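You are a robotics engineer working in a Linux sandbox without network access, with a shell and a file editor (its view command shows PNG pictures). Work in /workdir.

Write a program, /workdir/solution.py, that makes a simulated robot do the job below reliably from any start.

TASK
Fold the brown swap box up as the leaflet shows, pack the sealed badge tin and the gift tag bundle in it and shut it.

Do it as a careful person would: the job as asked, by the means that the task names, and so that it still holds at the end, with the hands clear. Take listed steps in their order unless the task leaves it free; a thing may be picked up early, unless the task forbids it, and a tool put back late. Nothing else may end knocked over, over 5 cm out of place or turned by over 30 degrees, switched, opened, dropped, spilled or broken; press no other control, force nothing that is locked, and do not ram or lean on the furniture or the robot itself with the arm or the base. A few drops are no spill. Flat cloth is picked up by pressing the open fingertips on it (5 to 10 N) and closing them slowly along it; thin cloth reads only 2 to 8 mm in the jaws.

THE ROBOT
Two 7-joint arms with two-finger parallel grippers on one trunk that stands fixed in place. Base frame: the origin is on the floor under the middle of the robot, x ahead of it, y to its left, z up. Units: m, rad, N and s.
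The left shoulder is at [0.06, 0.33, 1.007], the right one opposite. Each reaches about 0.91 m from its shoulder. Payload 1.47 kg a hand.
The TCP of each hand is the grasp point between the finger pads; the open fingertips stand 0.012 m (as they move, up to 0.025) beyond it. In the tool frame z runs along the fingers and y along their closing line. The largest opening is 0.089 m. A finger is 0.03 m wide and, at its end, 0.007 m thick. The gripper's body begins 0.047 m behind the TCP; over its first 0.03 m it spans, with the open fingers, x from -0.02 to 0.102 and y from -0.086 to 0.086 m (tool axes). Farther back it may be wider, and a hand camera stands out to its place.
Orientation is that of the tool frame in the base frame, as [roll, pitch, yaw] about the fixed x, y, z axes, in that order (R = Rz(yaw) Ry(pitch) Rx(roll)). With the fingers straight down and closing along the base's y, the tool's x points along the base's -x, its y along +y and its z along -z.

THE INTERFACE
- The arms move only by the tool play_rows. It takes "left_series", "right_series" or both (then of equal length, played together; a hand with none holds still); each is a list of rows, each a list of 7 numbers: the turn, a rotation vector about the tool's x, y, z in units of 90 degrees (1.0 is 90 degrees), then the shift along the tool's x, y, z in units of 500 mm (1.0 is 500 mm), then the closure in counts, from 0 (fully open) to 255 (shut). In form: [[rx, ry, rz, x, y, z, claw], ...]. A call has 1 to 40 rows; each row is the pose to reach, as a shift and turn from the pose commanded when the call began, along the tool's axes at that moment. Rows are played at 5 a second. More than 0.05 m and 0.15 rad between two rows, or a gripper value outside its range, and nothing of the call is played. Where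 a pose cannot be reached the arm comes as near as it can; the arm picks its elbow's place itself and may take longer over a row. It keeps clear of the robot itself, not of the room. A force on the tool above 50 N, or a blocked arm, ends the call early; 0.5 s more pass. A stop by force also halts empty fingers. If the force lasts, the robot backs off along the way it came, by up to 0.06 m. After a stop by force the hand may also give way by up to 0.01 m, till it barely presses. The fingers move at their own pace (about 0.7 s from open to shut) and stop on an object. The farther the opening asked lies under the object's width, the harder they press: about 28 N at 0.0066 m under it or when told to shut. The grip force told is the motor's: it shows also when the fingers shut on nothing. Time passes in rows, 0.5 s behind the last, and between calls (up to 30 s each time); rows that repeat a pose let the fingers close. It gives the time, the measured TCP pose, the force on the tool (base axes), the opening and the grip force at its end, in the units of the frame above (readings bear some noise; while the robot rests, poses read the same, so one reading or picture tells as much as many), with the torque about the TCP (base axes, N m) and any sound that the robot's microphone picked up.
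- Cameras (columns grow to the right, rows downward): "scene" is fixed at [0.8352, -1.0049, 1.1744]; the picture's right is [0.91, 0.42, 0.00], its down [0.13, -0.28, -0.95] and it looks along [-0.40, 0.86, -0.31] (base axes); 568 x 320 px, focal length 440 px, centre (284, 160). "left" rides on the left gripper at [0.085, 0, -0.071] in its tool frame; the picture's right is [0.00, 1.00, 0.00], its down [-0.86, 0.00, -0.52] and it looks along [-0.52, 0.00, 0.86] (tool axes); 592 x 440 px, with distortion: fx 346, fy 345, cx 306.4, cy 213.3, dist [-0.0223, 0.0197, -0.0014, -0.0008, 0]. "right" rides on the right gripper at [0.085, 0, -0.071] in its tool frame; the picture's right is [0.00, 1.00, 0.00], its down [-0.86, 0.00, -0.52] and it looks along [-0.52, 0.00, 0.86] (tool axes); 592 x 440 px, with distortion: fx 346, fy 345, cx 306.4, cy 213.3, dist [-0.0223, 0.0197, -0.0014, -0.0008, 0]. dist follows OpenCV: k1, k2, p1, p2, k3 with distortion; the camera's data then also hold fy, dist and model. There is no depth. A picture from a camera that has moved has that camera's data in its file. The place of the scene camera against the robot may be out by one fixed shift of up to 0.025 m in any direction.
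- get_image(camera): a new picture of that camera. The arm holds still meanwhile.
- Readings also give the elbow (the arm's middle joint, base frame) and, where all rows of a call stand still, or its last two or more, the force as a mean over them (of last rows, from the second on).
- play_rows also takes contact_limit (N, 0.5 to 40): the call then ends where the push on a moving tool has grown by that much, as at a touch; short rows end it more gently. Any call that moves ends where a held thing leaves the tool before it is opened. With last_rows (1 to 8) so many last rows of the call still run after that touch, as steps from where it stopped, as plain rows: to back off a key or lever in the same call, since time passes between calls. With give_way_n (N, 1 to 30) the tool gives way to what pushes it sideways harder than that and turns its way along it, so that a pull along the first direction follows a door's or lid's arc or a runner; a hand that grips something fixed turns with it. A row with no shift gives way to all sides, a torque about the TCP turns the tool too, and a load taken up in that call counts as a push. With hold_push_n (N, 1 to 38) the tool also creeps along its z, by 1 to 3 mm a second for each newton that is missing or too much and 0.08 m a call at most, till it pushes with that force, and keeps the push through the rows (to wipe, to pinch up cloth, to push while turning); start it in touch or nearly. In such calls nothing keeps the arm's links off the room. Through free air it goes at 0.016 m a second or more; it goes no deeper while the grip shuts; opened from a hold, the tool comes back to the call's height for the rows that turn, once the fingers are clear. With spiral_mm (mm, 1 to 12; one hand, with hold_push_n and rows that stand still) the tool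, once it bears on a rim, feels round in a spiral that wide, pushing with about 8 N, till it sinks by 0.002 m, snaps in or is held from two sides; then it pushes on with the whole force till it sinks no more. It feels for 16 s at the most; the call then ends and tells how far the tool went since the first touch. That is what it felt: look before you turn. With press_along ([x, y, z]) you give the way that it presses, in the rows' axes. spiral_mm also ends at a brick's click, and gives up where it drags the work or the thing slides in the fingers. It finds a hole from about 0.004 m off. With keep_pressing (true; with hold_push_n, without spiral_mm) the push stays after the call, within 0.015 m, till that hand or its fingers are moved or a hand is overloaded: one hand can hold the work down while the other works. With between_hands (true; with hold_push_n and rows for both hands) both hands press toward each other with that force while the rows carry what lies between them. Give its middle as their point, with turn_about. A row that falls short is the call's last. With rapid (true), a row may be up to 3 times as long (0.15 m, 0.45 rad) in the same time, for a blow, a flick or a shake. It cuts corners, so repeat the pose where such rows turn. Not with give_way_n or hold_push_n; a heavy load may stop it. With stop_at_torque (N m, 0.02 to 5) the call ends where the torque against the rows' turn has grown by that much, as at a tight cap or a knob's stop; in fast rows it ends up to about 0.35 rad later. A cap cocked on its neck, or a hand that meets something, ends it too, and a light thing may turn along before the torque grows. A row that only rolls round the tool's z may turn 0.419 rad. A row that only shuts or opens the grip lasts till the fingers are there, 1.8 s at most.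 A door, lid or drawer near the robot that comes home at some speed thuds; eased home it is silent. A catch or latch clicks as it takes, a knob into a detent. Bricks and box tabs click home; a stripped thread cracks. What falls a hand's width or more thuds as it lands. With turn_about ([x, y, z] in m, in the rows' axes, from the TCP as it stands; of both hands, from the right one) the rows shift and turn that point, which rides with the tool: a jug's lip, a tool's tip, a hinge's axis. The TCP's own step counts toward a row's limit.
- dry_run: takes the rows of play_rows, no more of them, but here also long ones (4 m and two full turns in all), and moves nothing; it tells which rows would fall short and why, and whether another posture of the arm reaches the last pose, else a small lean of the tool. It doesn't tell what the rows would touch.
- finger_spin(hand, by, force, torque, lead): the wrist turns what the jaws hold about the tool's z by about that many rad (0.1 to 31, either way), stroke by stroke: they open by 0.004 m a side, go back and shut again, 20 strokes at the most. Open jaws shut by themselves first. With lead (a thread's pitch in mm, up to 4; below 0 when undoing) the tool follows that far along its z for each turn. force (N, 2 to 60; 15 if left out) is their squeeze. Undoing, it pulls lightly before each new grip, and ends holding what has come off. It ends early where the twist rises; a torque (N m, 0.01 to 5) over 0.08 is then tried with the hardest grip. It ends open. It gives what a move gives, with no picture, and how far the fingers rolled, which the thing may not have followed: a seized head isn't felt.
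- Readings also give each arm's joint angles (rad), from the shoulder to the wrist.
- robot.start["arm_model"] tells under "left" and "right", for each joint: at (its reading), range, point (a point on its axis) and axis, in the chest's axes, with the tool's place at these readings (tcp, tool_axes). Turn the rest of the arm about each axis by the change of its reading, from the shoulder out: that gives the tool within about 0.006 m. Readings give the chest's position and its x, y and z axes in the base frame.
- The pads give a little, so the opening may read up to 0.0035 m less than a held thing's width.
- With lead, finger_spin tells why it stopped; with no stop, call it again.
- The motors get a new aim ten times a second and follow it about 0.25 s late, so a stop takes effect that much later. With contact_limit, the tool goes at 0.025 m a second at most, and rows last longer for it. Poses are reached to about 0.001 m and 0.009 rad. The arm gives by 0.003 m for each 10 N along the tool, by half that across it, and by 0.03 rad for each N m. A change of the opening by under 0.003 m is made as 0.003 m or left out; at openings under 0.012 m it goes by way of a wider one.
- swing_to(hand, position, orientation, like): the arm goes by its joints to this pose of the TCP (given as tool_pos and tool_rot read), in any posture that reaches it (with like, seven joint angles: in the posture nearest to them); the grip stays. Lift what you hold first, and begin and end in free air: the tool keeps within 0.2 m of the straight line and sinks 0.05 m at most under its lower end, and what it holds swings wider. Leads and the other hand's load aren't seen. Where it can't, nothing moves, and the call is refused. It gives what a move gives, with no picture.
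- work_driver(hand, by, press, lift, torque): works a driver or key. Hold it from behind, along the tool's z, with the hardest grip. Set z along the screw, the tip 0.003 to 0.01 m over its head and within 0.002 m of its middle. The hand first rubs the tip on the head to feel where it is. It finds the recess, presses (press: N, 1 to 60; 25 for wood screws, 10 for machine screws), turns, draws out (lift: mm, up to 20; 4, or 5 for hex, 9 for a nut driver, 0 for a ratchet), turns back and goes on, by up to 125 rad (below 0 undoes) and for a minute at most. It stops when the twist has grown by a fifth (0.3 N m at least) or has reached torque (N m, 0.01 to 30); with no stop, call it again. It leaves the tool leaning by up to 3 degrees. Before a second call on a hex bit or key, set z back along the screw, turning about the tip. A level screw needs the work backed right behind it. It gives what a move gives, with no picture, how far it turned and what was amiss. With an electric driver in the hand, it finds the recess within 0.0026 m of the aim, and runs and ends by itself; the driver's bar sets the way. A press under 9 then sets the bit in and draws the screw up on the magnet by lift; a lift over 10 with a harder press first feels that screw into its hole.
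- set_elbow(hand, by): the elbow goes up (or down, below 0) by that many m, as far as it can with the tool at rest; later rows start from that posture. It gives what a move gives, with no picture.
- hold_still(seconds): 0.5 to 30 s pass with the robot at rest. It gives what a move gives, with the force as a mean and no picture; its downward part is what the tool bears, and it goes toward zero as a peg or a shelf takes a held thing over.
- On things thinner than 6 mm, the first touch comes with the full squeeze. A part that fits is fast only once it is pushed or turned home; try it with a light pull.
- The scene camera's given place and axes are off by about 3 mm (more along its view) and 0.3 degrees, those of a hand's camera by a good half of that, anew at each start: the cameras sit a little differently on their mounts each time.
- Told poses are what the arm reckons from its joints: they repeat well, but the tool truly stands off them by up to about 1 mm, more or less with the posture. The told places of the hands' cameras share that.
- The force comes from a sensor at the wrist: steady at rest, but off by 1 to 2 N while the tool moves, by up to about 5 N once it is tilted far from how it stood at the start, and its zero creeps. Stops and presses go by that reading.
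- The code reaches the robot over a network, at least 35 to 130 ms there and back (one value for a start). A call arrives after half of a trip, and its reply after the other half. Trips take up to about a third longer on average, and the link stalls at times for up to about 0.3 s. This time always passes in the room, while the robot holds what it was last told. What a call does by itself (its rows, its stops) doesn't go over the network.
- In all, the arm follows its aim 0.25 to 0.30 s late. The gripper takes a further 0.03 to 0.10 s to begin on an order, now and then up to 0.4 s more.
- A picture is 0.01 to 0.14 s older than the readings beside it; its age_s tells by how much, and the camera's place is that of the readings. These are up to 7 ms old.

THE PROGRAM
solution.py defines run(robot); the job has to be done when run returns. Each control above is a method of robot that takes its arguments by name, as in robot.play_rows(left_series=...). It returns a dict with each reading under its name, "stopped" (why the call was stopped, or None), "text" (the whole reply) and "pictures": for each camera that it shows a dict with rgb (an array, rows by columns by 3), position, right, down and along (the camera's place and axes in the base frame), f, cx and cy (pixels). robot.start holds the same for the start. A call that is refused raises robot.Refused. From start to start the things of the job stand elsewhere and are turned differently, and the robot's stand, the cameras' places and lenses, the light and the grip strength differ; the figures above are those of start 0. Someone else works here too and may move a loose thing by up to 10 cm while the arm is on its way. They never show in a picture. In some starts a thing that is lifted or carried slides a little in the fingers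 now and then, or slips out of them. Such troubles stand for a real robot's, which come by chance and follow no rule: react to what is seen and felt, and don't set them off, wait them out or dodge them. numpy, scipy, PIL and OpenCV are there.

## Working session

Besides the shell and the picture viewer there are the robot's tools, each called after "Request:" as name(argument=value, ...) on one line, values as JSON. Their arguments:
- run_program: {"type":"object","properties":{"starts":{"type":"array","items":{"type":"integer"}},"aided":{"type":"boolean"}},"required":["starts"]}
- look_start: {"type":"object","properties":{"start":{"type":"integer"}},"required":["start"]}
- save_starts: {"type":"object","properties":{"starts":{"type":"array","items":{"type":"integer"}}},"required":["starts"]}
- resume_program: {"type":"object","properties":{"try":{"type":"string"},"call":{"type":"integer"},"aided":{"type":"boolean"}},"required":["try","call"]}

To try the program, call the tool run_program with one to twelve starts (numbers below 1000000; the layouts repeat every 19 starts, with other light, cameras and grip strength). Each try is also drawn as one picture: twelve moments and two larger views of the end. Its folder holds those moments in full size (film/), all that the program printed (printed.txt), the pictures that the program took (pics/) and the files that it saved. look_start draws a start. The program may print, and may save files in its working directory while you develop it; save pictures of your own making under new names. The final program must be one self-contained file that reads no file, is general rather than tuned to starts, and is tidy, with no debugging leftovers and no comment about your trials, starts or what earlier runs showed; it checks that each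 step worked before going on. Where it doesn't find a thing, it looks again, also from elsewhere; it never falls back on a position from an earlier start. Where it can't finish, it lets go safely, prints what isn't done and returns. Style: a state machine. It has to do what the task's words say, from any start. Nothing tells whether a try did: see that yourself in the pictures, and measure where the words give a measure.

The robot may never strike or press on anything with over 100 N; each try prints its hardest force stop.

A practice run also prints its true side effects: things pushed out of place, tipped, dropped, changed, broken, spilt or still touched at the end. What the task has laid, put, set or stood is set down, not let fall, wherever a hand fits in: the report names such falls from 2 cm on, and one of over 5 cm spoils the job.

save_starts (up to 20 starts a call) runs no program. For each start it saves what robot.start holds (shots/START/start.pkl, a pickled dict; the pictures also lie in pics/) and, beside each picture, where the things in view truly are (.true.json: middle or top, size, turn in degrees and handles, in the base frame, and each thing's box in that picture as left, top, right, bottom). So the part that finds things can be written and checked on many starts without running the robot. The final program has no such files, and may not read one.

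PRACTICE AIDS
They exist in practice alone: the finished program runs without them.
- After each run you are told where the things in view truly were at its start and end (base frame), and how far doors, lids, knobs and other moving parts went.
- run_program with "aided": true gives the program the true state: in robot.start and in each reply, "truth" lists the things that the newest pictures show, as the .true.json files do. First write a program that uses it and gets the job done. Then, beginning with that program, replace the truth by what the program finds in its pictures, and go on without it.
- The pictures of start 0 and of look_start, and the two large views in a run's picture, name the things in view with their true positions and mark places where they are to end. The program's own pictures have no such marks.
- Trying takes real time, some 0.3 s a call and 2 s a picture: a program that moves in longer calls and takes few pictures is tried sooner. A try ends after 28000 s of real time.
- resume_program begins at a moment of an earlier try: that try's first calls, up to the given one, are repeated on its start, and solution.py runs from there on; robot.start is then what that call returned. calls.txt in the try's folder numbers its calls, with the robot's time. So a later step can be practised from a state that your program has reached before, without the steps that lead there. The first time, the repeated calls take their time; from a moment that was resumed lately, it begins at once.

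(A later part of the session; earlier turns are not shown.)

```bash
cd /workdir && sed -n 561,1130p solution.py
```

```text
        index = ((points - self.CORNER) / self.CELL)[..., :field.ndim]
        return ndimage.map_coordinates(field, np.moveaxis(index, -1, 0), order=1, mode="nearest")

    def clearance(self, points):
        return self.lookup(self.distance, points) + np.maximum(0, points[..., 2] - TABLE_Z - self.SIZE[2] * self.CELL)

    def on_table(self, points):
        """How far inside the table's edge points lie."""
        return self.lookup(self.inset, points)


# ---------------------------------------------------------------- the arms

Pose = namedtuple("Pose", "p R width")
SHOULDER = {"left": np.array([0.06, 0.33, 1.007]), "right": np.array([0.06, -0.33, 1.007])}
UPPER_ARM, FOREARM, WRIST_OFFSET, HAND_LENGTH = 0.2977, 0.3512, 0.076, 0.247
OPEN = 88.7


def other(hand):
    return HANDS[hand == "left"]


def tip_length(width):
    """How far the fingertips stand beyond the TCP, in m."""
    return np.sqrt(0.055 ** 2 - (0.035465 - (OPEN - width) / 2000) ** 2) - 0.030039


def lean(toward, angle):
    """The direction of the fingers when the wrist leans that way from upright."""
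    return -Z * cosd(angle) - toward * sind(angle)


def hand_at(tip, fingers, closing, camera, width=0.0, pad=0):
    """The pose with the fingertips' middle at tip, or one pad's tip (-1 or 1 along closing)."""
    z = unit(fingers)
    y = unit(across(closing, z))
    R = np.column_stack([np.cross(y, z), y, z])
    p = (np.asarray(tip) - y * pad * width / 2) / 1000 - z * tip_length(width)
    return Pose(p, R if R[:, 0] @ camera >= 0 else R * [-1, -1, 1], width)


def camera_at(eye, target, down):
    """The pose from which the hand's camera shows target clear of the fingers."""
    sight = unit(target - eye)
    down = unit(across(down, sight))
    R = np.column_stack([np.cross(down, sight), down, sight]) @ turn(X, -9)
    R = R @ np.array([[0, 1, 0], [-0.8552, 0, -0.5182], [-0.5182, 0, 0.8552]])
    return Pose(eye / 1000 - R @ [0.085, 0, -0.071], R, OPEN)


def shifted(pose, by):
    return pose._replace(p=pose.p + np.asarray(by) / 1000)


def backed(pose, by):
    return shifted(pose, -by * pose.R[:, 2])


def in_base(frame, pose):
    return Pose(frame.origin + frame.axes @ pose.p, frame.axes @ pose.R, pose.width)


def aloft(hand, ahead, reach, height, camera, width):
    """An easy, upright pose high up, this far ahead of the shoulder."""
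    tip = across(SHOULDER[hand], Z) + ahead * reach + Z * height
    return hand_at(tip * 1000, -Z, np.cross(Z, camera), camera, width)


def halfway(hand, a, b):
    """A pose between two others, on an arc about the shoulder."""
    spokes = across(np.array([a.p, b.p]) - SHOULDER[hand], Z)
    ahead = unit(unit(spokes).sum(0))
    return aloft(hand, ahead, np.clip(norm(spokes).mean(), 0.35, 0.5), max(a.p[2], b.p[2], 1.02), ahead, a.width)


def drawn_in(hand, pose):
    """Poses near the shoulder from which the arm reaches straight out to this one."""
    ahead = unit(across(pose.p - SHOULDER[hand], Z))
    return [aloft(hand, ahead, 0.33, 1.04, camera, pose.width) for camera in (pose.R[:, 0], ahead)]


def posture(hand, p, R):
    """Elbow-up joint angles (degrees) for many poses, with the wrist's and the elbow's places."""
    z = R[..., 2]
    root = p - HAND_LENGTH * z - SHOULDER[hand]
    forearm = unit(root - 0.25 * Z)
    for _ in range(4):
        out = unit(across(forearm, z))
        wrist = root - WRIST_OFFSET * out
        ahead = unit(wrist * [1, 1, 0])
        span = norm(wrist)
        pitch = np.degrees(np.arctan2(norm(wrist[..., :2]), wrist[..., 2]))
        upper, lower = (np.degrees(np.arccos(np.clip((a * a + span ** 2 - b * b) / (2 * a * span), -1, 1)))
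                        for a, b in ((UPPER_ARM, FOREARM), (FOREARM, UPPER_ARM)))
        slope = (pitch + lower + 12.75)[..., None]
        forearm = ahead * sind(slope) + Z * cosd(slope)

    def angle(a, b, about):
        return np.degrees(np.arctan2(dot(np.cross(a, b), about), dot(a, b)))

    bend = unit(np.cross(forearm, z))
    joints = np.stack([angle(ahead, X, Z), pitch - upper - 10.16, 0 * span, upper + lower + 22.91,
                       angle(bend, np.cross(Z, ahead), forearm), angle(forearm, z, bend),
                       angle(R[..., 0], out, z)], -1)
    joints[..., ::2] *= np.sign(SHOULDER[hand][1])
    rise = (pitch - upper)[..., None]
    elbow = UPPER_ARM * (ahead * sind(rise) + Z * cosd(rise))
    return joints, wrist + SHOULDER[hand], elbow + SHOULDER[hand]


BALL_RADII = np.array([14, 14, 16, 16, 18, 18, 28, 28, 24, 20, 27, 40, 40, 44, 48, 60, 50, 52, 55, 65, 60, 65]) / 1000
FINGER_BALLS = 6


def balls(hand, p, R, width):
    """Centres of the balls that stand for fingers, camera, gripper and arm, with the arm's joint angles."""
    joints, wrist, elbow = posture(hand, p, R)
    local = []
    for w in width:
        tip = tip_length(w) * 1000
        pairs = [(w / 2 + 6, tip - 10), (w / 2 + 8, tip - 35), (36 + 0.37 * w, tip - 66), (26, -70)]
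        local.append([(0, s * y, z) for y, z in pairs for s in (-1, 1)]
                     + [(92, 0, -83), (55, 0, -110), (-32, 0, -100), (0, -18, -115), (0, 18, -115), (0, 0, -165),
                        (0, 0, -225)])
    gripper = p[..., None, :] + np.array(local) / 1000 @ np.swapaxes(R, -1, -2)
    arm = [*np.linspace(wrist, elbow, 5), (elbow + SHOULDER[hand]) / 2, 0 * elbow + SHOULDER[hand]]
    return np.concatenate([gripper, np.stack(arm, -2)], -2), joints, wrist


def arm_balls(hand, poses):
    """The balls of one arm at each of these poses, as x, y, z and radius."""
    centres = balls(hand, *(np.array(values) for values in zip(*poses)))[0]
    return np.concatenate([centres, np.broadcast_to(BALL_RADII[:, None], (*centres.shape[:2], 1))], -1)


def arms_gap(a, b):
    """The least distance between two arms, given the centres of their balls."""
    squares = dot(a, a)[..., None] + dot(b, b)[..., None, :] - 2 * a @ np.swapaxes(b, -1, -2)
    return (np.sqrt(np.abs(squares)) - BALL_RADII - BALL_RADII[:, None]).min((-1, -2))


class Rig:
    """Moves the hands through poses of the base frame and keeps their last readings."""

    def __init__(self, robot):
        self.robot = robot
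        self.reply = robot.start
        self.clicks = 0
        self.tints = {}
        self.aim = {hand: self.pose(hand) for hand in HANDS}

    def pose(self, hand):
        R = Rotation.from_euler("xyz", self.reply[hand + "_tool_rot"]).as_matrix()
        return Pose(np.array(self.reply[hand + "_tool_pos"]), R, self.reply[hand + "_width"] * 1000)

    def force(self, hand):
        return np.array(self.reply[hand + "_wrist_force"])

    def sync(self, hand):
        self.aim[hand] = self.pose(hand)._replace(width=self.aim[hand].width)

    def call(self, control, **arguments):
        try:
            reply = getattr(self.robot, control)(**arguments)
        except self.robot.Refused as refusal:
            raise OutOfReach(f"{control} was refused: {refusal}") from None
        self.clicks += sum(line.count("click") for line in reply["text"].splitlines() if "heard" in line)
        return reply

    def view(self, hand):
        view = View(hand, self.call("get_image", camera=hand)["pictures"][hand], self.tints.get(hand))
        self.tints.setdefault(hand, view.tint)
        view.hide(arm_balls(other(hand), [self.pose(other(hand))])[0])
        return view

    def sweep(self, hand, a, b):
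        """The poses that a hand passes as the arm's joints turn evenly from one pose to another."""
        model = self.robot.start["arm_model"][hand]
        turns = np.linspace(*(posture(hand, pose.p, pose.R)[0] for pose in (a, b)), 20) - np.degrees(model["at"])
        p, R = np.array(model["tcp"]), np.transpose(model["tool_axes"])
        for point, axis, angles in zip(model["point"][::-1], model["axis"][::-1], turns.T[::-1]):
            spin = turn(unit(axis), angles)
            p, R = point + dot(spin, (p - point)[..., None, :]), spin @ R
        return [Pose(*place, a.width) for place in zip(p + self.robot.start["chest position"], R)]

    def swing(self, hand, pose):
        self.reply = self.call("swing_to", hand=hand, position=pose.p.tolist(),
                               orientation=Rotation.from_matrix(pose.R).as_euler("xyz").tolist(),
                               like=np.radians(posture(hand, pose.p, pose.R)[0]).tolist())
        self.sync(hand)
        if self.reply["stopped"]:
            raise Trouble(self.reply["stopped"])

    def rows(self, paths, step, spin):
        """Paths of equal length cut into rows of at most step mm and spin degrees."""
        rows, last = [], {hand: self.aim[hand] for hand in paths}
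        for poses in zip(*paths.values()):
            goal = dict(zip(paths, poses))
            twist = {h: rotvec(last[h].R.T @ goal[h].R) for h in paths}
            size = max(max(norm(goal[h].p - last[h].p) * 1000 / step, np.degrees(norm(twist[h])) / spin) for h in paths)
            count = max(1, int(np.ceil(size - 1e-6)))
            for t in np.arange(1, count + 1) / count:
                rows.append({h: Pose(a.p + (goal[h].p - a.p) * t, a.R @ Rotation.from_rotvec(twist[h] * t).as_matrix(),
                                     a.width + (goal[h].width - a.width) * t) for h, a in last.items()})
            last = goal
        return rows

    def series(self, hand, rows):
        p, R, _ = self.aim[hand]
        return [[*(rotvec(R.T @ row[hand].R) / (np.pi / 2)).tolist(), *((row[hand].p - p) @ R / 0.5).tolist(),
                 float(np.clip(255 * (1 - row[hand].width / OPEN), 0, 255))] for row in rows]

    def play(self, paths, step=30, spin=7.5, carrying=False, along=None, **options):
        """Play paths, by hand. Returns True if a touch that was asked for ended them."""
        rows, slips = self.rows(paths, step, spin), 0
        while rows:
            if along is not None:
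                options["press_along"] = (along @ self.aim[next(iter(paths))].R).tolist()
            self.reply = self.call("play_rows", **{h + "_series": self.series(h, rows[:40]) for h in paths}, **options)
            stopped = self.reply["stopped"] or ""
            short = [line for line in self.reply["text"].splitlines() if "out of reach" in line]
            row = re.search(r"in row (\d+)", stopped)
            done = min(int(row[1]) if row else 40, 40, len(rows))
            self.aim.update(rows[done - 1])
            if stopped or short:
                for hand in paths:
                    self.sync(hand)
            if "as much as was asked" in stopped and not short:
                return True
            if "left the tool" in stopped and not carrying and slips < 4:
                slips += 1
                rows = self.rows({h: [r[h] for r in rows[done - 1:]] for h in paths}, step * 1.01, spin * 1.01)
            elif stopped:
                raise Trouble(stopped)
            elif short and max(map(float, re.findall(r"short by ([\d.]+) m", short[0])), default=1) > 0.003:
                raise OutOfReach(short[0])
            else:
                rows = rows[done:]
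        return False

    def go(self, hand, *poses, **options):
        return self.play({hand: poses}, **options)

    def grip(self, hand, width, **options):
        self.go(hand, self.aim[hand]._replace(width=width), **options)
        return self.pose(hand).width

    def push(self, hand, force, along, poses, **options):
        """Follow poses while pushing with a steady force."""
        self.go(hand, *poses, hold_push_n=force, along=along, **options)
        self.sync(hand)

    def press(self, hand, force, rows=8, along=-Z, **options):
        self.push(hand, force, along, [self.aim[hand]] * rows, **options)

    def unload(self, hand, by):
        """Back off from a push; only in free air does the hand stand where it was told."""
        self.sync(hand)
        self.go(hand, shifted(self.aim[hand], by))
        self.sync(hand)


# ---------------------------------------------------------------- choosing how and where to work

PLACE = ("x", "y", "yaw")
MOVE_COST = 4
ARMS_APART = 0.035
BASE = Box(z=0.0)


def spread(points, count):
    """The indices, in order, of the last point and of those that lie farthest apart."""
    chosen = {len(points) - 1}
    distance = norm(points - points[-1])
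    while len(chosen) < count and distance.max() > 0.004:
        chosen.add(distance.argmax())
        distance = np.minimum(distance, norm(points - points[distance.argmax()]))
    return sorted(chosen)


class Way:
    """One way for one hand to do a piece of work, as named legs of poses.

    A plan is a Way, a list of plans of which one is to be chosen, or a tuple of plans that are all needed.
    """

    partner = None

    def __init__(self, hand, legs, bias=0.0, **facts):
        self.hand, self.legs, self.bias = hand, legs, bias
        self.__dict__.update(facts)
        poses = [pose for leg in legs.values() for pose in leg]
        p, R, width = (np.array(values) for values in zip(*poses))
        keys = spread(np.c_[p, p - HAND_LENGTH * R[..., 2], 0.1 * R[..., 0]], 14)
        self.p, self.R, self.width = p[keys], R[keys], width[keys]

    def balls(self, origins, axes, keys=slice(None)):
        return balls(self.hand, origins[:, None] + self.p[keys] @ np.swapaxes(axes, 1, 2), axes[:, None] @ self.R[keys],
                     self.width[keys])


def beside(partner, plan):
    """The plan, done while the other hand stays at the end of its way."""
    if not isinstance(plan, Way):
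        return type(plan)(beside(partner, part) for part in plan)
    way = copy.copy(plan)
    way.partner = partner
    return way


def held(holds, *work):
    return [(hold, *beside(hold, work)) for hold in holds]


def low_points(plan, frame):
    """Where a chosen plan brings any part of an arm near the table."""
    if not isinstance(plan, Way):
        return np.vstack([low_points(part, frame) for part in plan])
    centres = plan.balls(frame.origin[None], frame.axes[None])[0]
    return centres[centres[..., 2] - BALL_RADII < TABLE_Z + 0.045]


def excess(value, limit, scale):
    return (np.maximum(value - limit, 0) / scale) ** 2


class Planner:
    """Rates plans by how hard they are on the arm and how near they come to anything. Below 5 is at ease."""

    def __init__(self, room):
        self.room = room

    def strains(self, way, origins, axes, obstacles):
        """What speaks against a way in each of many frames. obstacles are balls, as rows of x, y, z, radius."""
        centres, joints, wrist = way.balls(origins, axes)
        span = norm(wrist - SHOULDER[way.hand])
        rolls = np.abs(np.unwrap(joints[..., 4::2], period=360, axis=1))
        terms = {"reach": excess(span, 0.62, 0.01) + excess(span, 0.643, 0.001) + excess(joints[..., 3], 165, 5),
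                 "wrist": excess(-joints[..., 5], -22, 7) + excess(joints[..., 5], 160, 7),
                 "roll": excess(rolls, 155, 7) + excess(rolls, 172, 2),
                 "table": excess(BALL_RADII + TABLE_Z - centres[..., 2], -0.008, 0.004)[..., FINGER_BALLS:],
                 "trunk": excess(BALL_RADII + 0.2 - centres[..., 0], 0, 0.01) * (centres[..., 2] < 0.9)}
        if way.partner:
            gap = arms_gap(centres, way.partner.balls(origins, axes, slice(-1, None))[0])
            terms["arms"] = excess(-gap, -ARMS_APART, 0.005)
        if self.room:
            terms["room"] = excess(np.minimum(BALL_RADII - self.room.clearance(centres), 0.03), -0.015, 0.007)
        if len(obstacles):
            gap = (norm(centres[..., None, :] - obstacles[:, :3]) - obstacles[:, 3]).min(-1) - BALL_RADII
            terms["obstacles"] = excess(-gap, -0.01, 0.005)
        return {name: term.reshape(len(origins), -1).max(1) for name, term in terms.items()}

    def cost(self, plan, origins, axes, obstacles=()):
        if isinstance(plan, Way):
            return plan.bias + sum(self.strains(plan, origins, axes, obstacles).values())
        costs = [self.cost(part, origins, axes, obstacles) for part in plan]
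        return np.min(costs, 0) if isinstance(plan, list) else np.sum(costs, 0)

    def choose(self, plan, frame, obstacles=()):
        """The cost of a plan in one frame, and the plan with its choices made."""
        if isinstance(plan, Way):
            return self.cost(plan, frame.origin[None], frame.axes[None], obstacles)[0], plan
        parts = [self.choose(part, frame, obstacles) for part in plan]
        if isinstance(plan, list):
            return min(parts, key=lambda part: part[0])
        return sum(part[0] for part in parts), tuple(part[1] for part in parts)

    def standing_cost(self, box, origins, axes, support, things):
        """The cost of the box itself standing in each frame, with these points of it over the table."""
        def placed(points):
            return origins[:, None] + points / 1000 @ np.swapaxes(axes, 1, 2)

        outline = placed(self.outline(box))
        return (excess(-self.room.clearance(outline).min(1), -0.022, 0.006)
                + excess(-self.room.on_table(placed(support)).min(1), -0.012, 0.004)
                + sum(excess(-t.gap(outline), -t.berth, 0.02) for t in things if t.berth and is_locked(box)))

    def place(self, box, plans, support, things, heading, shunned):
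        """A better place for the box, for the first of these plans and if it can for the rest; None if it may stay."""
        grid = np.mgrid[0.3:0.72:0.015, -0.5:0.25:0.015, heading - 56:heading + 57:7].reshape(3, -1).T
        places = np.vstack([[box["x"], box["y"], box["yaw"]], grid])
        origins, axes = np.c_[places[:, :2], np.full(len(places), box["z"])], turn(Z, places[:, 2])

        def distance(other_box):
            return 15 * norm(origins - other_box.origin) + np.abs(wrap(places[:, 2] - other_box["yaw"])) / 25

        total = self.standing_cost(box, origins, axes, support, things) + sum(20 * (distance(b) < 0.6) for b in shunned)
        stay = total[0] + excess(abs(wrap(box["yaw"] - heading)), 60, 4) + self.choose(plans[0], box)[0]
        if stay < MOVE_COST:
            return None
        total += distance(box)
        alive = 1 + np.argsort(total[1:])[:2500]
        total[alive] += self.cost(plans[0], origins[alive], axes[alive])
        now = total - distance(box)
        alive = alive[now[alive] < stay - MOVE_COST / 2]
        if not len(alive):
            return None
        alive = alive[np.argsort(total[alive])[:400]]
        for k, plan in enumerate(plans[1:6]):
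            total[alive] += 0.4 * 0.85 ** k * np.minimum(self.cost(plan, origins[alive], axes[alive]), 10)
        outline = self.outline(box)
        start = min(self.room.clearance(box.to_base(outline)).min(), 0.012)
        for i in alive:
            swept = np.vstack([b.to_base(outline) for b in between(box, box.but(dict(zip(PLACE, places[i]))))])
            total[i] += excess(-self.room.clearance(swept).min(), -start, 0.004)
            total[i] += sum(1.5 * (thing.gap(swept) < 0.03) for thing in things)
        return box.but(dict(zip(PLACE, places[alive[np.argmin(total[alive])]])))

    @staticmethod
    def outline(box):
        points = np.vstack(box.folded(EDGE_POINTS))[::7]
        return np.c_[points[:, :2], np.maximum(points[:, 2], 20)]


def between(a, b, count=8):
    """The box on its way from one place to another."""
    change = {"x": b["x"] - a["x"], "y": b["y"] - a["y"], "yaw": wrap(b["yaw"] - a["yaw"])}
    return [a.but({k: a[k] + t * change[k] for k in PLACE}) for t in np.linspace(0, 1, count + 1)]


# ---------------------------------------------------------------- the folding moves, in the box frame

SIDES = (-1, 1)
FRONT, BACK = -1, 1
HALF, WALL, RIM_Y, RIM_Z, LID_LENGTH = 76.5, 43.1, -73, 46.5, 143


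def flank(hinge, outward, camera):
    """Poses in the upright plane across a crease: q is (outward, up) from the crease; pad -1 is the outer one."""
    def at(q, tilt, width=0, pad=0):
        return hand_at(hinge + outward * q[0] + Z * q[1], lean(outward, tilt), -outward, camera, width, pad)
    return at


def card_point(start, angle, along):
    """The point on a panel's outer face, in the plane across its crease."""
    return start + along * polar(angle) + THICK / 2 * polar(angle - 90)


CREASE = np.array([0, THICK / 2])


def rim_end(front, rim):
    return CREASE + WALL * polar(front) + 6.9 * polar(front + rim)


def hold_plan(hand, end, y=35, tilt=42):
    """Pin the floor down with shut fingers, leaning away toward one end."""
    return [Way(hand, {name: [hand_at((0, end * y, z), lean(end * Y, tilt), Y, s * X)]
                       for name, z in (("over", 12), ("down", -2))}) for s in SIDES]


def floor_plan(hand):
    """Pin the floor down between the standing walls."""
    return [Way(hand, {name: [hand_at((0, y, z), lean(-Y, tilt), np.cross(Z, camera), camera) for z in heights]
                       for name, heights in (("over", (65, 14)), ("down", (-2,)))})
            for camera, y, tilt in ((-Y, -30, 12), (Y, -30, 12), (-X, -22, 3), (X, -22, 3))]


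def edge_legs(at, length):
    """Set the outer pad down beside a panel's edge, to lift the edge by friction."""
    return {name: [at(q, 4.5, 60, -1)] for name, q in
            (("beside", (length + 8, 8)), ("touch", (length + 8, -5)), ("lifted", length * polar(50)))}


def side_way(hand, s, end, ramp):
    """Lift a side's edge, then get a finger under it and sweep it well past upright."""
    at, length = flank(s * HALF * X + end * 15 * Y, s * X, end * Y), 43.5

    def under(angle):
        tilt, overlap = np.interp(angle, [45, 90], [ramp, 3]), np.interp(angle, [12, 30, 60], [5, 7, 9])
        q = (card_point(CREASE, angle, length) - overlap * polar(90 - tilt) if angle + tilt < 90
             else card_point(CREASE, angle, length - overlap))
        return at((q[0], max(q[1], 3 + 6 * sind(tilt))), tilt, 60, -1)

    return Way(hand, {**edge_legs(at, length),
                      "enter": [shifted(under(12), s * 8 * X + up * Z) for up in (20, 0)] + [under(12)],
                      "sweep": [under(a) for a in (*np.linspace(17, 138, 24), 148, 158, 158)],
                      "return": [under(a) for a in range(135, 60, -10)] + [shifted(under(65), s * 5 * X + 30 * Z)]},
               bias=(25 - ramp) / 10, outward=s * X, length=length)


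def side_plan(hands, box, s):
    return [held(hold_plan(hands[-end], -end), [side_way(hands[end], s, end, ramp) for ramp in (25, 15)])
            for end in (FRONT, BACK)]


def ear_way(hand, s, end, side, first, top, fingers, bias):
    """Sweep an ear inward with shut fingers, from the angle first to the angle top."""
    up, inward = s * X * cosd(side) + Z * sind(side), Z * cosd(side) - s * X * sind(side)
    root = np.array([s * HALF, end * 73.2, THICK / 2]) + 34 * up
    radius = 32 if end == FRONT else 29
    R = hand_at(root, fingers, X, end * Y).R

    def at(angle):
        away = unit((end * Y * sind(angle) - inward * cosd(angle)) * [1, 1, 0])
        offset = THICK / 2 + 16 * abs(away @ R[:, 0]) + 12.5 * abs(away @ R[:, 1])
        touch = root + radius * (end * Y * cosd(angle) + inward * sind(angle))
        return hand_at(touch + away * offset + fingers * 14, fingers, X, end * Y)

    return Way(hand, {"enter": [shifted(at(first), 40 * Z), at(first)],
                      "sweep": [at(a) for a in (*np.arange(first + 7, top, 7), top, top, 140, 120, 100, 80, 65)],
                      "leave": [shifted(at(65), 50 * Z)]}, bias)


def ear_plan(hand, box, s, end, first, top):
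    side = box[sided("side", s)] if box[sided("side", s)] > 45 else 68
    leans = [(-Z, 0), (lean(end * Y, 12), 1), (lean(X, 10), 1), (lean(-X, 10), 1)]
    return [ear_way(hand, s, end, side, first, top, fingers, bias) for fingers, bias in leans]


def ears_plan(hands, box, end):
    top = 170 if end == FRONT else 158
    return held(hold_plan(hands[-end], -end, 25, 36), *(ear_plan(hands[end], box, s, end, -20, top) for s in SIDES))


def front_way(hand, camera):
    """Lift the inner wall's edge, take hold of it and swing the front wall up by it."""
    at = flank(-HALF * Y, -Y, camera)

    def grip(front, roll, width=0):
        start = rim_end(front, np.interp(roll, [0, 60, 150], [0, 10, 12]))
        q = card_point(start, front + roll, 19)
        return at(q, 90 - front - roll, max(width, 3), -1)._replace(width=width)

    opened = grip(50, 30)._replace(width=50)
    return Way(hand, {**edge_legs(flank(-121 * Y, -Y, camera), 45),
                      "enter": [at(q, tilt, 30, -1) for q, tilt in
                                (((100, 26), 30), ((100, 6), 30), ((80, 6), 30), ((72, 12), 28))] + [grip(5, 58, 30)],
                      "grip": [grip(5, 58, w) for w in (20, 10, 0)],
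                      "swing": [grip(a, np.interp(a, [5, 45, 92], [58, 50, 15])) for a in np.linspace(10, 92, 9)]
                      + [grip(80, 20), grip(65, 25), grip(50, 30)],
                      "leave": [opened, backed(opened, 50)]}, outward=-Y, length=45)


def front_plan(hands, box):
    return held(hold_plan(hands[BACK], BACK, 30, 35), [front_way(hands[FRONT], s * X) for s in SIDES])


def upright_way(hand, box):
    """Press both back ears down by their tips, first one and then the other, which holds the sides upright."""
    def ear(s, side, above=0):
        return np.array([s * (HALF + 34 * cosd(side) - 41 * sind(side) - 3), 0,
                         THICK / 2 + 34 * sind(side) + 41 * cosd(side) + above])

    def at(left, right, y):
        closing, width = unit(right - left), min(norm(right - left), OPEN)
        return hand_at(right - closing * width / 2 + y * Y, across(lean(Y, 8), closing), closing, Y, width)

    left, right = (np.clip(box[sided("side", s)], 60, 76) for s in SIDES)
    return Way(hand, {"over": [at(ear(-1, left, 18), ear(1, right, 9), 84)],
                      "down": [at(ear(-1, left, 11), ear(1, right), 84), at(ear(-1, left, 6), ear(1, 83), 81),
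                               at(ear(-1, left), ear(1, 83), 81), at(ear(-1, 78), ear(1, 86), 77),
                               at(ear(-1, 91), ear(1, 91), 73)]})


def rim_way(hand, camera):
    """Push the front wall upright and bend its rim over the ears."""
    plane = flank(-HALF * Y, -Y, camera)

    def at(front, rim, angle, tilt, beyond=0):
        q = card_point(rim_end(front, rim), angle, 7.5)
        return plane(q - 6 * polar(180 - tilt) + beyond * polar(270 - tilt), tilt)

    return Way(hand, {
        "enter": [backed(at(20, 0, 45, 52), 55), at(20, 0, 45, 52)],
        "raise": [at(*a) for a in ((45, 0, 75, 50), (60, 0, 92, 48), (75, 2, 110, 45), (90, 4, 128, 40))],
        "bend": [at(*a) for a in ((92, 8, 150, 30, 1), (92, 20, 155, 25, 3), (92, 40, 160, 20, 4),
                                  (92, 60, 170, 10, 4), (92, 80, 180, 0, 4), *[(92, 90, 180, 0, 6)] * 3)],
```

```bash
cd /workdir && sed -n 1131,1700p solution.py
```

```text
        "leave": [at(*a) for a in ((90, 50, 160, 20, -2), (80, 40, 140, 30, -4), (60, 35, 120, 35, -6),
                                   (40, 35, 100, 40, -15))]})


def roll_way(hand, s, camera):
    """Roll the inner wall over with the inner finger, until the two walls lie between the pads."""
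    plane = flank(-HALF * Y + s * 48 * X, -Y, camera)

    def at(front, angle):
        q = card_point(rim_end(front, np.interp(angle - front, [40, 70, 90, 130], [24, 45, 55, 62])), angle, 27)
        if angle < 165:
            return plane(q - 6 * np.clip((135 - angle) / 15, 0, 1) * polar(135), 45, 42, 1)
        gap = np.array([2, np.interp(angle, [175, 220], [31, 29])]) - q
        return plane(q, np.degrees(np.arctan2(-gap[1], gap[0])), norm(gap), 1)

    return Way(hand, {
        "enter": [shifted(at(35, 80), 40 * Z), at(35, 80)],
        "roll": [at(*a) for a in ((55, 105), (72, 125), (88, 145))] + [at(91, a) for a in range(160, 221, 15)],
        "pinch": [plane((1.5, z), 0, width, -1) for width, z in ((20, 25), (13.6, 17))],
        "tight": [plane((1.5, 17), 0, 10, -1)._replace(width=0)] * 3, "loose": [plane((1.5, 17), 0, 13.6, -1)] * 3})


def tab_way(hand, s, rearward):
    """Press the rim down beside the other hand, so that the tabs enter their slots."""
    toward, tilt = s * X * cosd(rearward) + Y * sind(rearward), 30 + rearward / 7

    def at(y, z):
        return hand_at([s * 54, y, z + 6 * sind(tilt)] - 5 * toward, lean(toward, tilt), toward, Y)

    return Way(hand, {"over": [at(30, 95), at(RIM_Y, 75), at(RIM_Y, 54)], "down": [at(RIM_Y, 44)]})


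def seat_plan(hand):
    return [Way(hand, {"over": [hand_at((0, RIM_Y, 56), -Z, X, end * Y)],
                       "down": [hand_at((0, RIM_Y, 42), -Z, X, end * Y)]}) for end in (FRONT, BACK)]


def lock_plan(hands, box):
    upright = upright_way(hands[BACK], box)
    rolls = [(s, roll_way(hands[FRONT], s, camera * X)) for s in SIDES for camera in SIDES]
    return (upright, beside(upright, [rim_way(hands[FRONT], s * X) for s in SIDES]),
            [(beside(upright, roll), beside(roll, [tab_way(hands[BACK], -s, a) for a in (0, 35, 60)]))
             for s, roll in rolls],
            seat_plan(hands[FRONT]))


def grip_ways(hand, foot, outward, angle, thick):
    """Take hold of a standing wall from above."""
    up = outward * cosd(angle) + Z * sind(angle)
    ways = []
    for s in SIDES:
        poses = [hand_at(foot + up * high, -up, outward, s * np.cross(Z, outward), width)
                 for high, width in ((62, 56), (16, 56), (14, thick))]
        ways.append(Way(hand, {"enter": poses[:2], "grip": poses[2:]}, thick=thick))
    return ways


def wall_grip_plan(hand):
    return grip_ways(hand, RIM_Y * Y, -Y, 90, 9)


def slide_ways(box, goal):
    """Slide the box by any wall that stands. The leg 'slide' is in the base frame."""
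    grips = []
    for hand in HANDS:
        for s in SIDES:
            side = box[sided("side", s)]
            for angle in (side, 88) if side > 50 else ():
                grips += grip_ways(hand, s * HALF * X + Z * THICK / 2, s * X, angle, 3)
    return [Way(grip.hand, {"slide": [in_base(b, grip.legs["grip"][0]._replace(width=0)) for b in between(box, goal)]},
                grip=grip) for grip in grips]


def lid_frame(back, lid=0):
    """The middle of the lid's hinge, the direction along the lid, and its inward normal."""
    return (np.r_[0, CREASE + WALL * polar(back)] + HALF * Y, np.r_[0, polar(back + lid)],
            np.r_[0, polar(back + lid + 90)])


def back_way(hand, s, rearward):
    """With the box tipped forward, get a finger under a wing's root and swing the back wall up."""
    def at(x, back, behind):
        _, along, inward = lid_frame(back)
        tip = [s * x, HALF, THICK / 2] + along * 82 - inward * behind
        return hand_at(tip, lean(toward, 47), np.cross(Z, toward), Z)

    toward = s * X * cosd(rearward) + Y * sind(rearward)
    return Way(hand, {"enter": [at(135, 18, 9), at(90, 18, 12)],
                      "take": [at(90, a, 14) for a in (19, 21, 23, 25)],
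                      "swing": [at(90, a, np.interp(a, [30, 90], [15, 8])) for a in (*range(30, 96, 5), 95, 95)],
                      "leave": [at(90, a, 16) for a in (85, 70, 55, 40, 32)] + [at(140, 32, 16)]},
               bias=rearward / 10)


def back_plan(hands, box):
    """The back ears are first pressed flat: while they stand out over the crease they jam the back wall."""
    return held(wall_grip_plan(hands[FRONT]), [back_way(hands[BACK], s, a) for s in SIDES for a in (0, 20, 35)],
                *(ear_plan(hands[BACK], box, s, BACK, 50, 177) for s in SIDES))


def lid_at_rest(box):
    return (box["back"], box["lid"]) if box["back"] > 15 else (38, 2)


def twist_way(hand, s, rest, camera):
    """Grip a wing along its crease and twist it past upright."""
    def at(back, angle, width=0, u=108, tool=None):
        hinge, along, inward = lid_frame(back)
        _, axis, normal = lid_frame(back if tool is None else tool)
        tip = hinge + s * 72 * X + along * u + 30 * (s * X * cosd(angle) + inward * sind(angle))
        return hand_at(tip, -axis, normal * cosd(angle) - s * X * sind(angle),
                       camera * (s * X * cosd(angle) + normal * sind(angle)), width)

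    return Way(hand, {"enter": [at(rest, 0, 80, 170, 60), at(rest, 0, 80, 108, 60)],
                      "grip": [at(55, 0, 40, 108, 63), at(68, 0, 12), at(68, 0)],
                      "twist": [at(68, a) for a in (*np.linspace(10, 118, 11), 118, 90, 75, 60)]
                      + [at(55, 58), at(rest, 58)],
                      "leave": [at(rest, 58, 30), at(rest, 58, 30, 200)]})


def squeeze_way(hand, s, rest, camera):
    """Pinch a wing flat onto the lid between the fingertips' corners."""
    def at(back, lid, behind, angle, gap=0, drop=0, out=0):
        hinge, along, inward = lid_frame(back, lid)
        root = hinge + s * 72 * X + along * 100
        rear = root - s * X * behind - inward * (THICK / 2 + drop)
        q = card_point(np.zeros(2), angle, 28) + gap * polar(angle - 90)
        fore = root + s * X * q[0] + inward * q[1]
        closing = unit(fore - rear)
        fingers = unit(across(-along * cosd(20) - s * X * sind(20), closing))
        aside = s * np.cross(fingers, closing)
        aside *= np.sign(aside @ (s * X))
        tip = (rear + fore) / 2 + 16 * aside - fingers * out
        return hand_at(tip, fingers, closing, camera * aside, norm(fore - rear))

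    low = rest[0] - 2, rest[1]
    return Way(hand, {
        "enter": [at(*low, 12, 55, 14, 13, 75), at(*low, 12, 55, 14, 13), at(48, 10, 12, 55, 14)],
        "fold": [at(48, 10, *a) for a in ((14, 58), (20, 75), (27, 95), (28, 115), (28, 135), (28, 155), (28, 170))],
        "grip": [at(48, 10, 28, 179)._replace(width=0)],
        "leave": [at(48, 10, 28, a, 2) for a in (165, 140, 115, 90)]
        + [at(48, 10, 28, 80, 8), at(*low, 28, 80, 10, 10), at(*low, 28, 80, 10, 10, 80)]})


def wing_plan(hands, box, s):
    back, lid = lid_at_rest(box)
    return held(floor_plan(hands[FRONT]), [twist_way(hands[BACK], s, back + 0.7 * lid, c) for c in SIDES],
                [squeeze_way(hands[BACK], s, (back, lid), c) for c in SIDES])


def flap_way(hand, box, camera):
    """Grip the flap and bend it only so far that it stays springy: its spring is what holds the lid shut."""
    def at(state, width=0, out=0):
        hinge, along, inward = lid_frame(*state[:2])
        flap = along * cosd(state[2]) + inward * sind(state[2])
        return hand_at(hinge + along * LID_LENGTH + flap * (15 + out), -flap, np.cross(X, flap), camera, width)

    rest = lid_at_rest(box)
    first, bent, last = (*rest, box["flap"]), (25, 0, 100), (*np.minimum(rest, (40, 12)), 50)
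    return Way(hand, {"enter": [at(first, 80, 50), at(first, 80)], "grip": [at(first)],
                      "twist": [at(s) for s in (*np.linspace(first, bent, 11)[1:], *np.linspace(bent, last, 6))],
                      "leave": [at(last, 30), at(last, 30, 40)]}, rest=last)


def flap_plan(hands, box):
    return held(seat_plan(hands[FRONT]), [flap_way(hands[BACK], box, s * X) for s in SIDES])


def rim_hold_plan(hand, places=(0,)):
    """Steady the box by its rim, leaning clear of the closing lid."""
    fingers = lean(-Y, 45)
    tip = np.array([0, RIM_Y, RIM_Z]) + 6 * np.cross(X, fingers)
    return [Way(hand, {name: [hand_at(tip + x * X + up * Z, fingers, Y, s * X)]
                       for name, up in (("over", 8), ("down", -5))}, abs(x) / 25) for s in SIDES for x in places]


def lid_way(hand, rest, camera):
    """Bring the lid over with shut fingers from behind."""
    def at(back, lid, u, tilt, gap=0):
        hinge, along, inward = lid_frame(back, lid)
        fingers = lean(Y, tilt)
        closing = np.cross(fingers, X)
        corner = 6 * closing * np.clip(closing @ inward / 0.25, -1, 1)
        return hand_at(hinge + along * u - inward * (THICK / 2 + gap) - corner, fingers, closing, camera)

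    back, lid = rest
    if lid < 12:
        rising = (55, 14, 120, 55), (74, 16, 105, 55), (85, 20, 80, 55), (90, 30, 55, 52), (90, 45, 50, 48)
    else:
        # Once it has been bent, the lid's crease is too soft to bring the back wall along: push close to it.
        rising = (62, 30, 115, 55), (64, 30, 55, 55), (72, 30, 12, 55), (92, 30, 12, 52), (92, 48, 26, 48)
    return Way(hand, {
        "enter": [at(back - 12, lid, 135, 58, 14)],
        "raise": [at(*a) for a in ((back - 12, lid, 135, 58), (back, lid + 1, 128, 55), *rising[:-1])],
        "lower": [at(*a) for a in (rising[-1], (90, 58, 50, 44), (90, 68, 50, 40), (90, 68, 50, 40))],
        "poise": [at(90, 75, 50, 38)] * 2,
        "tuck": [at(90, a, 50, 38) for a in (80, 85, 88, 91, 91)],
        "shut": [at(90, a, 50, 35) for a in (93, 96, 96)],
        "leave": [at(90, 90, 50, 35, gap) for gap in (8, 60)]})


def blade_way(hand):
    """Push the flap back behind the front wall with the side of the shut fingers."""
    fingers = lean(-Y, 10)

    def at(y, z):
        return hand_at(np.array([0, y, z]) - 16 * np.cross(X, fingers), fingers, X, -Y)

    return Way(hand, {"enter": [at(-112, 65)],
                      "push": [at(*a) for a in ((-90, 63), (-80, 58), (-72, 55), (-67, 54), (-63, 54), (-63, 54))],
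                      "leave": [at(-100, 60)]})


def shut_plan(hands, box):
    blade = blade_way(hands[FRONT])
    lids = [lid_way(hands[BACK], lid_at_rest(box), s * X) for s in SIDES]
    return seat_plan(hands[FRONT]), rim_hold_plan(hands[FRONT]), beside(blade, lids), blade


def drag_ways(hand, box, goal):
    """Slide the flat blank along under the shut fingers. These poses are in the base frame."""
    spots = [(0, y) for y in range(-150, 251, 50)] + [(x, y) for x in (-100, 100) for y in (-90, 0, 90)]
    stages = between(box, goal)
    ways = []
    for spot, tilt, roll in itertools.product(spots, (0, 18, 32), (0, -70, 70)):
        toward = unit(stages[4].to_box(SHOULDER[hand]) * [1, 1, 0] - [*spot, 0])
        camera = turn(Z, roll) @ -toward
        pose = hand_at([*spot, THICK + 15 * sind(tilt)], lean(toward, tilt), np.cross(Z, camera), camera)
        bias = tilt / 12 + abs(roll) / 70
        ways.append(Way(hand, {"slide": [in_base(b, pose) for b in stages]}, bias, spot=np.array(spot)))
    return ways


def view_ways(hand, target, azimuth, down, distance=380, tilt=26):
    """Poses that look at a point from about this direction, with about this direction downward in the picture."""
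    ways = []
    for aside, flatter, roll in itertools.product((0, -20, 20, -45, 45), (0, -13), range(0, 360, 30)):
        toward = np.r_[polar(azimuth + aside), 0]
        eye = target + distance * (toward * sind(tilt + flatter) + Z * cosd(tilt + flatter))
        lower = turn(Z, roll) @ down
        ways.append(Way(hand, {"view": [camera_at(eye, target, lower)]},
                        (aside / 25) ** 2 + abs(flatter) / 10 + 2 * sind(roll) ** 2 + 1.5 * (1 - lower @ toward)))
    return ways


def park_ways(hand):
    side = np.sign(SHOULDER[hand][1])
    return [Way(hand, {"park": [hand_at((x, side * y, 1040), -Z, Y, X, OPEN)]}, bias)
            for x, y, bias in ((270, 560, 0), (200, 620, 1), (330, 450, 2))]


# ---------------------------------------------------------------- carrying the tin and the tags

SLOTS = {"tags": (28, 0, 0), "tin": (-31, 2, 90)}


def grasp_way(hand, kind, tilt):
    """Take a thing across its width, in its own frame. The hand leans so that both pads stay level."""
    tip = Y * 8 * sind(tilt) + Z * (5 + 15 * abs(sind(tilt)))
    pose = hand_at(tip, lean(-Y, tilt), X, Y, KINDS[kind].width)
    wide = pose._replace(width=OPEN - 4)
    return Way(hand, {"over": [shifted(wide, 75 * Z)], "down": [shifted(wide, up * Z) for up in (50, 22, 0)]},
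               abs(tilt) / 15, grasp=pose, tilt=tilt)


def slots(kind, box, s):
    x, y, yaw = SLOTS[kind]
    return [Thing(kind, box.to_base([s * x, y, THICK]), box["yaw"] + yaw + half) for half in (0, 180)]


def nudge_plan(hands, start, goal, twist):
    """Slide a thing along the box's floor under the shut fingers, while the other hand steadies the box."""
    def way(camera):
        def at(t, up):
            ahead = turn(Z, twist * t) @ camera
            return hand_at(start + (goal - start) * t + up * Z, -Z, np.cross(Z, ahead), ahead)

        return Way(hands[BACK], {"over": [at(0, 60), at(0, 42)], "down": [at(0, 10)],
                                 "slide": [at(t, 17) for t in (0, 0, 0.5, 1, 1)]})

    return held(rim_hold_plan(hands[FRONT], (0, -55, 55)), [way(camera) for camera in (X, -X, Y, -Y)])


def box_balls(box):
    cloud = np.vstack([box.cloud()[::5], box.cloud(FACE_POINTS)])
    cloud = cloud[cloud[:, 2] > TABLE_Z + 0.008]
    return np.c_[cloud, np.zeros(len(cloud))]


def carry_ways(way, start, goal, box, room):
    """Paths from one place to another that keep the thing level and just clear of what it passes."""
    cloud, ways = box.cloud(), []
    t = np.linspace(0, 1, 13)[:, None]
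    middle, aside = (start.origin + goal.origin) / 2, np.cross(Z, unit(goal.origin - start.origin))
    twist = wrap(goal.yaw - start.yaw)
    for bulge, spin in itertools.product(np.arange(-0.6, 0.61, 0.1), (twist, twist - 360 * np.sign(twist))):
        path = (1 - t) ** 2 * start.origin + 2 * t * (1 - t) * (middle + aside * bulge) + t ** 2 * goal.origin
        under = np.where(norm((path[:, None] - cloud)[..., :2]) < 0.08, cloud[:, 2], 0).max(1)
        path[:, 2] = ndimage.maximum_filter1d(np.maximum(under + 0.012, TABLE_Z + 0.028), 3)
        poses = [in_base(Thing(start.kind, p, start.yaw + spin * k), way.grasp) for p, k in zip(path, t[:, 0])]
        bias = ((path[:, 2].max() - TABLE_Z) / 0.04 + abs(bulge) / 0.15 + abs(spin) / 180
                + excess(-room.clearance(path[2:-2]).min(), -0.06, 0.008)
                + excess(-room.on_table(path).min(), -0.02, 0.01))
        ways.append(Way(way.hand, {"carry": poses}, bias, heights=path[:, 2]))
    return ways


# ---------------------------------------------------------------- seeing and moving at the table

POSE_SLACK = {"x": 0.012, "y": 0.012, "yaw": 4}


class Bench:
    """What is known of the table, and the moves that all steps share."""

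    def __init__(self, robot):
        self.rig, self.eyes, self.planner = Rig(robot), Eyes(), Planner(None)
        self.box = None
        self.things = {}
        self.fixed = {"rim"}
        self.busy, self.parked = set(), set()
        self.last_alarm = None

    def obstacles(self, hand):
        """The other arm, at its work or parked, as balls."""
        pose = self.rig.pose(other(hand)) if other(hand) in self.busy else park_ways(other(hand))[0].legs["park"][0]
        return arm_balls(other(hand), [pose])[0] + [0, 0, 0, ARMS_APART]

    def choose(self, plan, frame, obstacles=(), limit=60):
        cost, chosen = self.planner.choose(plan, frame, obstacles)
        if cost > limit:
            raise Trouble("there is no room for this move")
        return chosen

    def raised(self, hand, pose, slant=0.25):
        """The pose drawn up clear of the box, and a little toward its shoulder to spare its reach."""
        top = self.box.cloud(CORNERS)[:, 2].max() + 0.06 if self.box else 0
        rise = max(0, top - pose.p[2], TABLE_Z + 0.14 - pose.p[2])
        return pose._replace(p=pose.p + rise * (Z + slant * unit(across(SHOULDER[hand] - pose.p, Z))))

    def rise(self, hand):
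        """Draw the hand up clear of the box, by any way that the arm can go."""
        for slant in (0.25, 0, -0.4):
            aim = self.rig.aim[hand]
            clear = self.raised(hand, aim, slant)
            if clear.p[2] > aim.p[2] + 0.005:
                with contextlib.suppress(OutOfReach):
                    self.rig.go(hand, shifted(aim, min(60, (clear.p[2] - aim.p[2]) * 1000) * Z), clear)
        if self.rig.aim[hand].p[2] < TABLE_Z + 0.11:
            raise OutOfReach(f"the {hand} hand cannot be raised")

    def fly(self, hand, pose):
        """Go through free air to above a pose."""
        self.park(other(hand))
        self.swing(hand, self.raised(hand, pose))
        self.parked.discard(hand)

    def swing(self, hand, pose):
        """Go to a pose by the arm's joints, drawing the hand in first if it would sweep over anything tall."""
        self.rise(hand)
        rig, start = self.rig, self.rig.aim[hand]
        routes = [Way(hand, {"swing": rig.sweep(hand, start, pose)}, stop=None)]
        routes += [Way(hand, {"swing": rig.sweep(hand, start, stop) + rig.sweep(hand, stop, pose)}, 2, stop=stop)
                   for stop in drawn_in(hand, start) + drawn_in(hand, pose)]
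        if stop := self.choose(routes, BASE, limit=np.inf).stop:
            with contextlib.suppress(OutOfReach):
                rig.swing(hand, stop)
        try:
            rig.swing(hand, pose)
        except OutOfReach:
            rig.swing(hand, halfway(hand, rig.aim[hand], pose))
            rig.swing(hand, pose)
        if abs(rig.aim[hand].width - pose.width) > 3:
            rig.grip(hand, pose.width)

    def park(self, hand):
        if hand not in self.parked | self.busy:
            self.swing(hand, self.choose(park_ways(hand), BASE, self.obstacles(hand), np.inf).legs["park"][0])
            self.parked.add(hand)

    def picture(self, hand, target, aside=0, **options):
        """Look at a point from the side of the hand's shoulder."""
        toward = SHOULDER[hand] - target
        azimuth = np.degrees(np.arctan2(toward[1], toward[0])) + aside
        ways = view_ways(hand, target * 1000, azimuth, self.box.axes[:, 0], **options)
        for _ in range(4):
            way = self.choose(ways, BASE, self.obstacles(hand), np.inf)
            with contextlib.suppress(OutOfReach):
                self.fly(hand, way.legs["view"][0])
                return self.rig.view(hand)
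            ways = [w for w in ways if norm(w.p[0] - way.p[0]) > 0.05]
        raise Trouble(f"the {hand} hand finds no place to look from")

    def middle(self):
        cloud = self.box.cloud(CORNERS)
        return (cloud.min(0) + cloud.max(0)) / 2 * [0.6, 0.6, 1] + self.box.origin * [0.4, 0.4, 0]

    def measure(self, views, creases, guesses=()):
        """Find the box anew, and the angles of the creases named, each among the angles given for it.

        guesses are other sets of angles that the box may have instead of the expected ones.
        """
        near, far = (0.024, 6), (0.13, 40)
        for searches in ([near], [far, near]):
            fits = []
            for box in (self.box, *map(self.box.but, guesses)):
                for reach, twist in searches:
                    box = self.eyes.search(views, box, reach, box["yaw"] + np.arange(-twist, twist + 1, 2))
                    for name, angles in creases.items():
                        box = self.eyes.scan(views, box, name, angles)
                bent = [n for n in HINGES if (n in creases or box[n] > 8) and n not in self.fixed]
                fits.append(self.eyes.fit(views, box, {**POSE_SLACK, **dict.fromkeys(bent, 6)}))
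            covers = np.array([self.eyes.cover(views, fit.box) for fit in fits])
            ranks = np.array([fit.match for fit in fits]) + covers / max(covers.max(), 1)
            ranks[0] += 0.05
            best = fits[ranks.argmax()]
            if best.match > 0.68:
                self.box = best.box
                if len(views) > 1:
                    self.eyes.learn(best)
                return
        raise Trouble("the box does not look as it should")

    def glance(self, hand, creases=None, play=20):
        """Look again while the other hand holds the box, which may have shifted under it by play mm."""
        before = self.box
        self.measure([self.picture(hand, self.middle())], creases or {})
        if norm(before.to_box(self.box.origin)) > play or abs(wrap(self.box["yaw"] - before["yaw"])) > play / 2:
            raise Trouble("the box has shifted under the hand that holds it")

    def expect(self, angles):
        self.box = self.box.but(angles)

    def leg(self, way, name):
        return [in_base(self.box, pose) for pose in way.legs[name]]

    def follow(self, way, name, step=30, **options):
        return self.rig.go(way.hand, *self.leg(way, name), step=step, **options)

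    def is_in_place(self, view):
        """Whether a picture shows the box where it should be. An alarm that has proved false is not raised twice."""
        refuted = self.last_alarm is not None and norm(self.last_alarm - self.box.origin) < 0.004
        moved = not refuted and self.eyes.agreement(view, self.box) < 0.6
        if moved:
            self.last_alarm = self.box.origin
        return not moved

    def approach(self, way, name, step=30):
        """Come down to a leg from free air, after seeing that the box is still there."""
        first, *rest = self.leg(way, name)
        self.fly(way.hand, first)
        if not self.busy and not self.is_in_place(self.rig.view(way.hand)):
            raise Trouble("the box is not where it was")
        self.rig.go(way.hand, first)
        self.rig.go(way.hand, *rest, step=step)

    def hold(self, way, force):
        """Press the box down and keep it so."""
        self.approach(way, "over")
        self.follow(way, "down", 2, contact_limit=3)
        self.busy.add(way.hand)
        self.rig.press(way.hand, force, 10, keep_pressing=True)

    def let_up(self, hand):
        self.rig.unload(hand, 40 * Z)
        self.busy.discard(hand)

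    def pinch(self, hand, least, most):
        width = self.rig.grip(hand, 0)
        if not least <= width <= most:
            raise Trouble(f"the fingers shut to {width:.1f} mm, so they missed the card")

    def grip_wall(self, way):
        self.approach(way, "enter")
        self.busy.add(way.hand)
        self.follow(way, "grip")
        self.pinch(way.hand, way.thick - 2.2, way.thick + 4)

    def release_wall(self, hand):
        self.rig.grip(hand, 35)
        self.let_up(hand)

    def lift_edge(self, way, top, force=18):
        """Push on a flat panel's edge toward its crease, and raise it by friction; a raised edge gives way at once."""
        rig, hand, outward = self.rig, way.hand, self.box.axes @ way.outward

        def radial(a):
            return outward * cosd(a) + Z * sind(a)

        self.approach(way, "beside")
        zero = rig.force(hand)
        self.follow(way, "touch", 2, contact_limit=5)
        rig.press(hand, 4, 3)
        rig.go(hand, shifted(rig.aim[hand], -6 * outward))
        rig.press(hand, force, 4, unit(-outward - 0.1 * Z))
        # The arm gives under the push and may bear on the table, whose friction would take the push off the edge.
        for _ in range(4):
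            relief = 0.4 * max(0, (rig.force(hand) - zero)[2] - 2) * Z
            rig.push(hand, force, -outward, [shifted(rig.aim[hand], relief)] * 8)
            if (rig.force(hand) - zero)[2] < 5:
                break
        low, angle, slid = rig.aim[hand].p[2], 0, False
        for goal in (32, 42, top):
            load = rig.force(hand) - zero
            if load @ radial(angle) < force / 2:
                slid = angle > 0
                break
            slack = 0.4 * across(load, outward) if angle == 0 else 0.6 * across(across(load, outward), Z)
            path = [shifted(rig.aim[hand], way.length * (radial(a) - radial(angle)) + slack)
                    for a in np.linspace(angle, goal, 5)]
            rig.push(hand, force, -radial((2 * angle + goal) / 3), path, step=2)
            angle = np.degrees(np.arcsin(np.clip((rig.aim[hand].p[2] - low) * 1000 / way.length, -1, 1)))
        rig.unload(hand, outward * (way.length * (1 - cosd(angle)) + 22) + 8 * Z)
        if slid:
            raise Trouble("the finger slid off the card's edge")

    def withdraw(self, hand):
        """Let go of whatever the hand is at, and draw back along the fingers or else as the arm can."""
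        rig = self.rig
        rig.sync(hand)
        self.busy.discard(hand)
        if 1.5 < rig.pose(hand).width < 65:
            rig.grip(hand, rig.pose(hand).width + 22)
        if self.raised(hand, rig.aim[hand]).p[2] > rig.aim[hand].p[2] + 0.01:
            homeward = unit(across(SHOULDER[hand] - rig.aim[hand].p, Z))
            for by in (10 * Z - 45 * rig.aim[hand].R[:, 2], 50 * Z, 30 * Z + 50 * homeward):
                with contextlib.suppress(OutOfReach):
                    rig.unload(hand, by)
                    return


# ---------------------------------------------------------------- the folding steps

def span(low, high, step=6):
    return np.arange(low, high + 1, step)


def fold_side(bench, plan, s):
    (hold, way), name = plan, sided("side", s)
    bench.hold(hold, 36)
    bench.glance(way.hand)
    if bench.box[name] < 14:
        bench.lift_edge(way, 52)
        bench.expect({name: 23})
        bench.glance(way.hand)
    bench.approach(way, "enter", 10)
    bench.follow(way, "sweep")
    bench.expect({name: 68})
    bench.follow(way, "return")
    bench.let_up(hold.hand)


def sweep_ear(bench, way, result):
    bench.approach(way, "enter")
    bench.follow(way, "sweep")
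    bench.expect(result)
    bench.follow(way, "leave")


def fold_ears(bench, plan, end):
    hold, *ways = plan
    bench.hold(hold, 12)
    bench.glance(ways[0].hand)
    for s, way in zip(SIDES, ways):
        name = sided("front ear" if end == FRONT else "back ear", s)
        if bench.box[name] < 60:
            sweep_ear(bench, way, {name: 80})
    bench.let_up(hold.hand)
```

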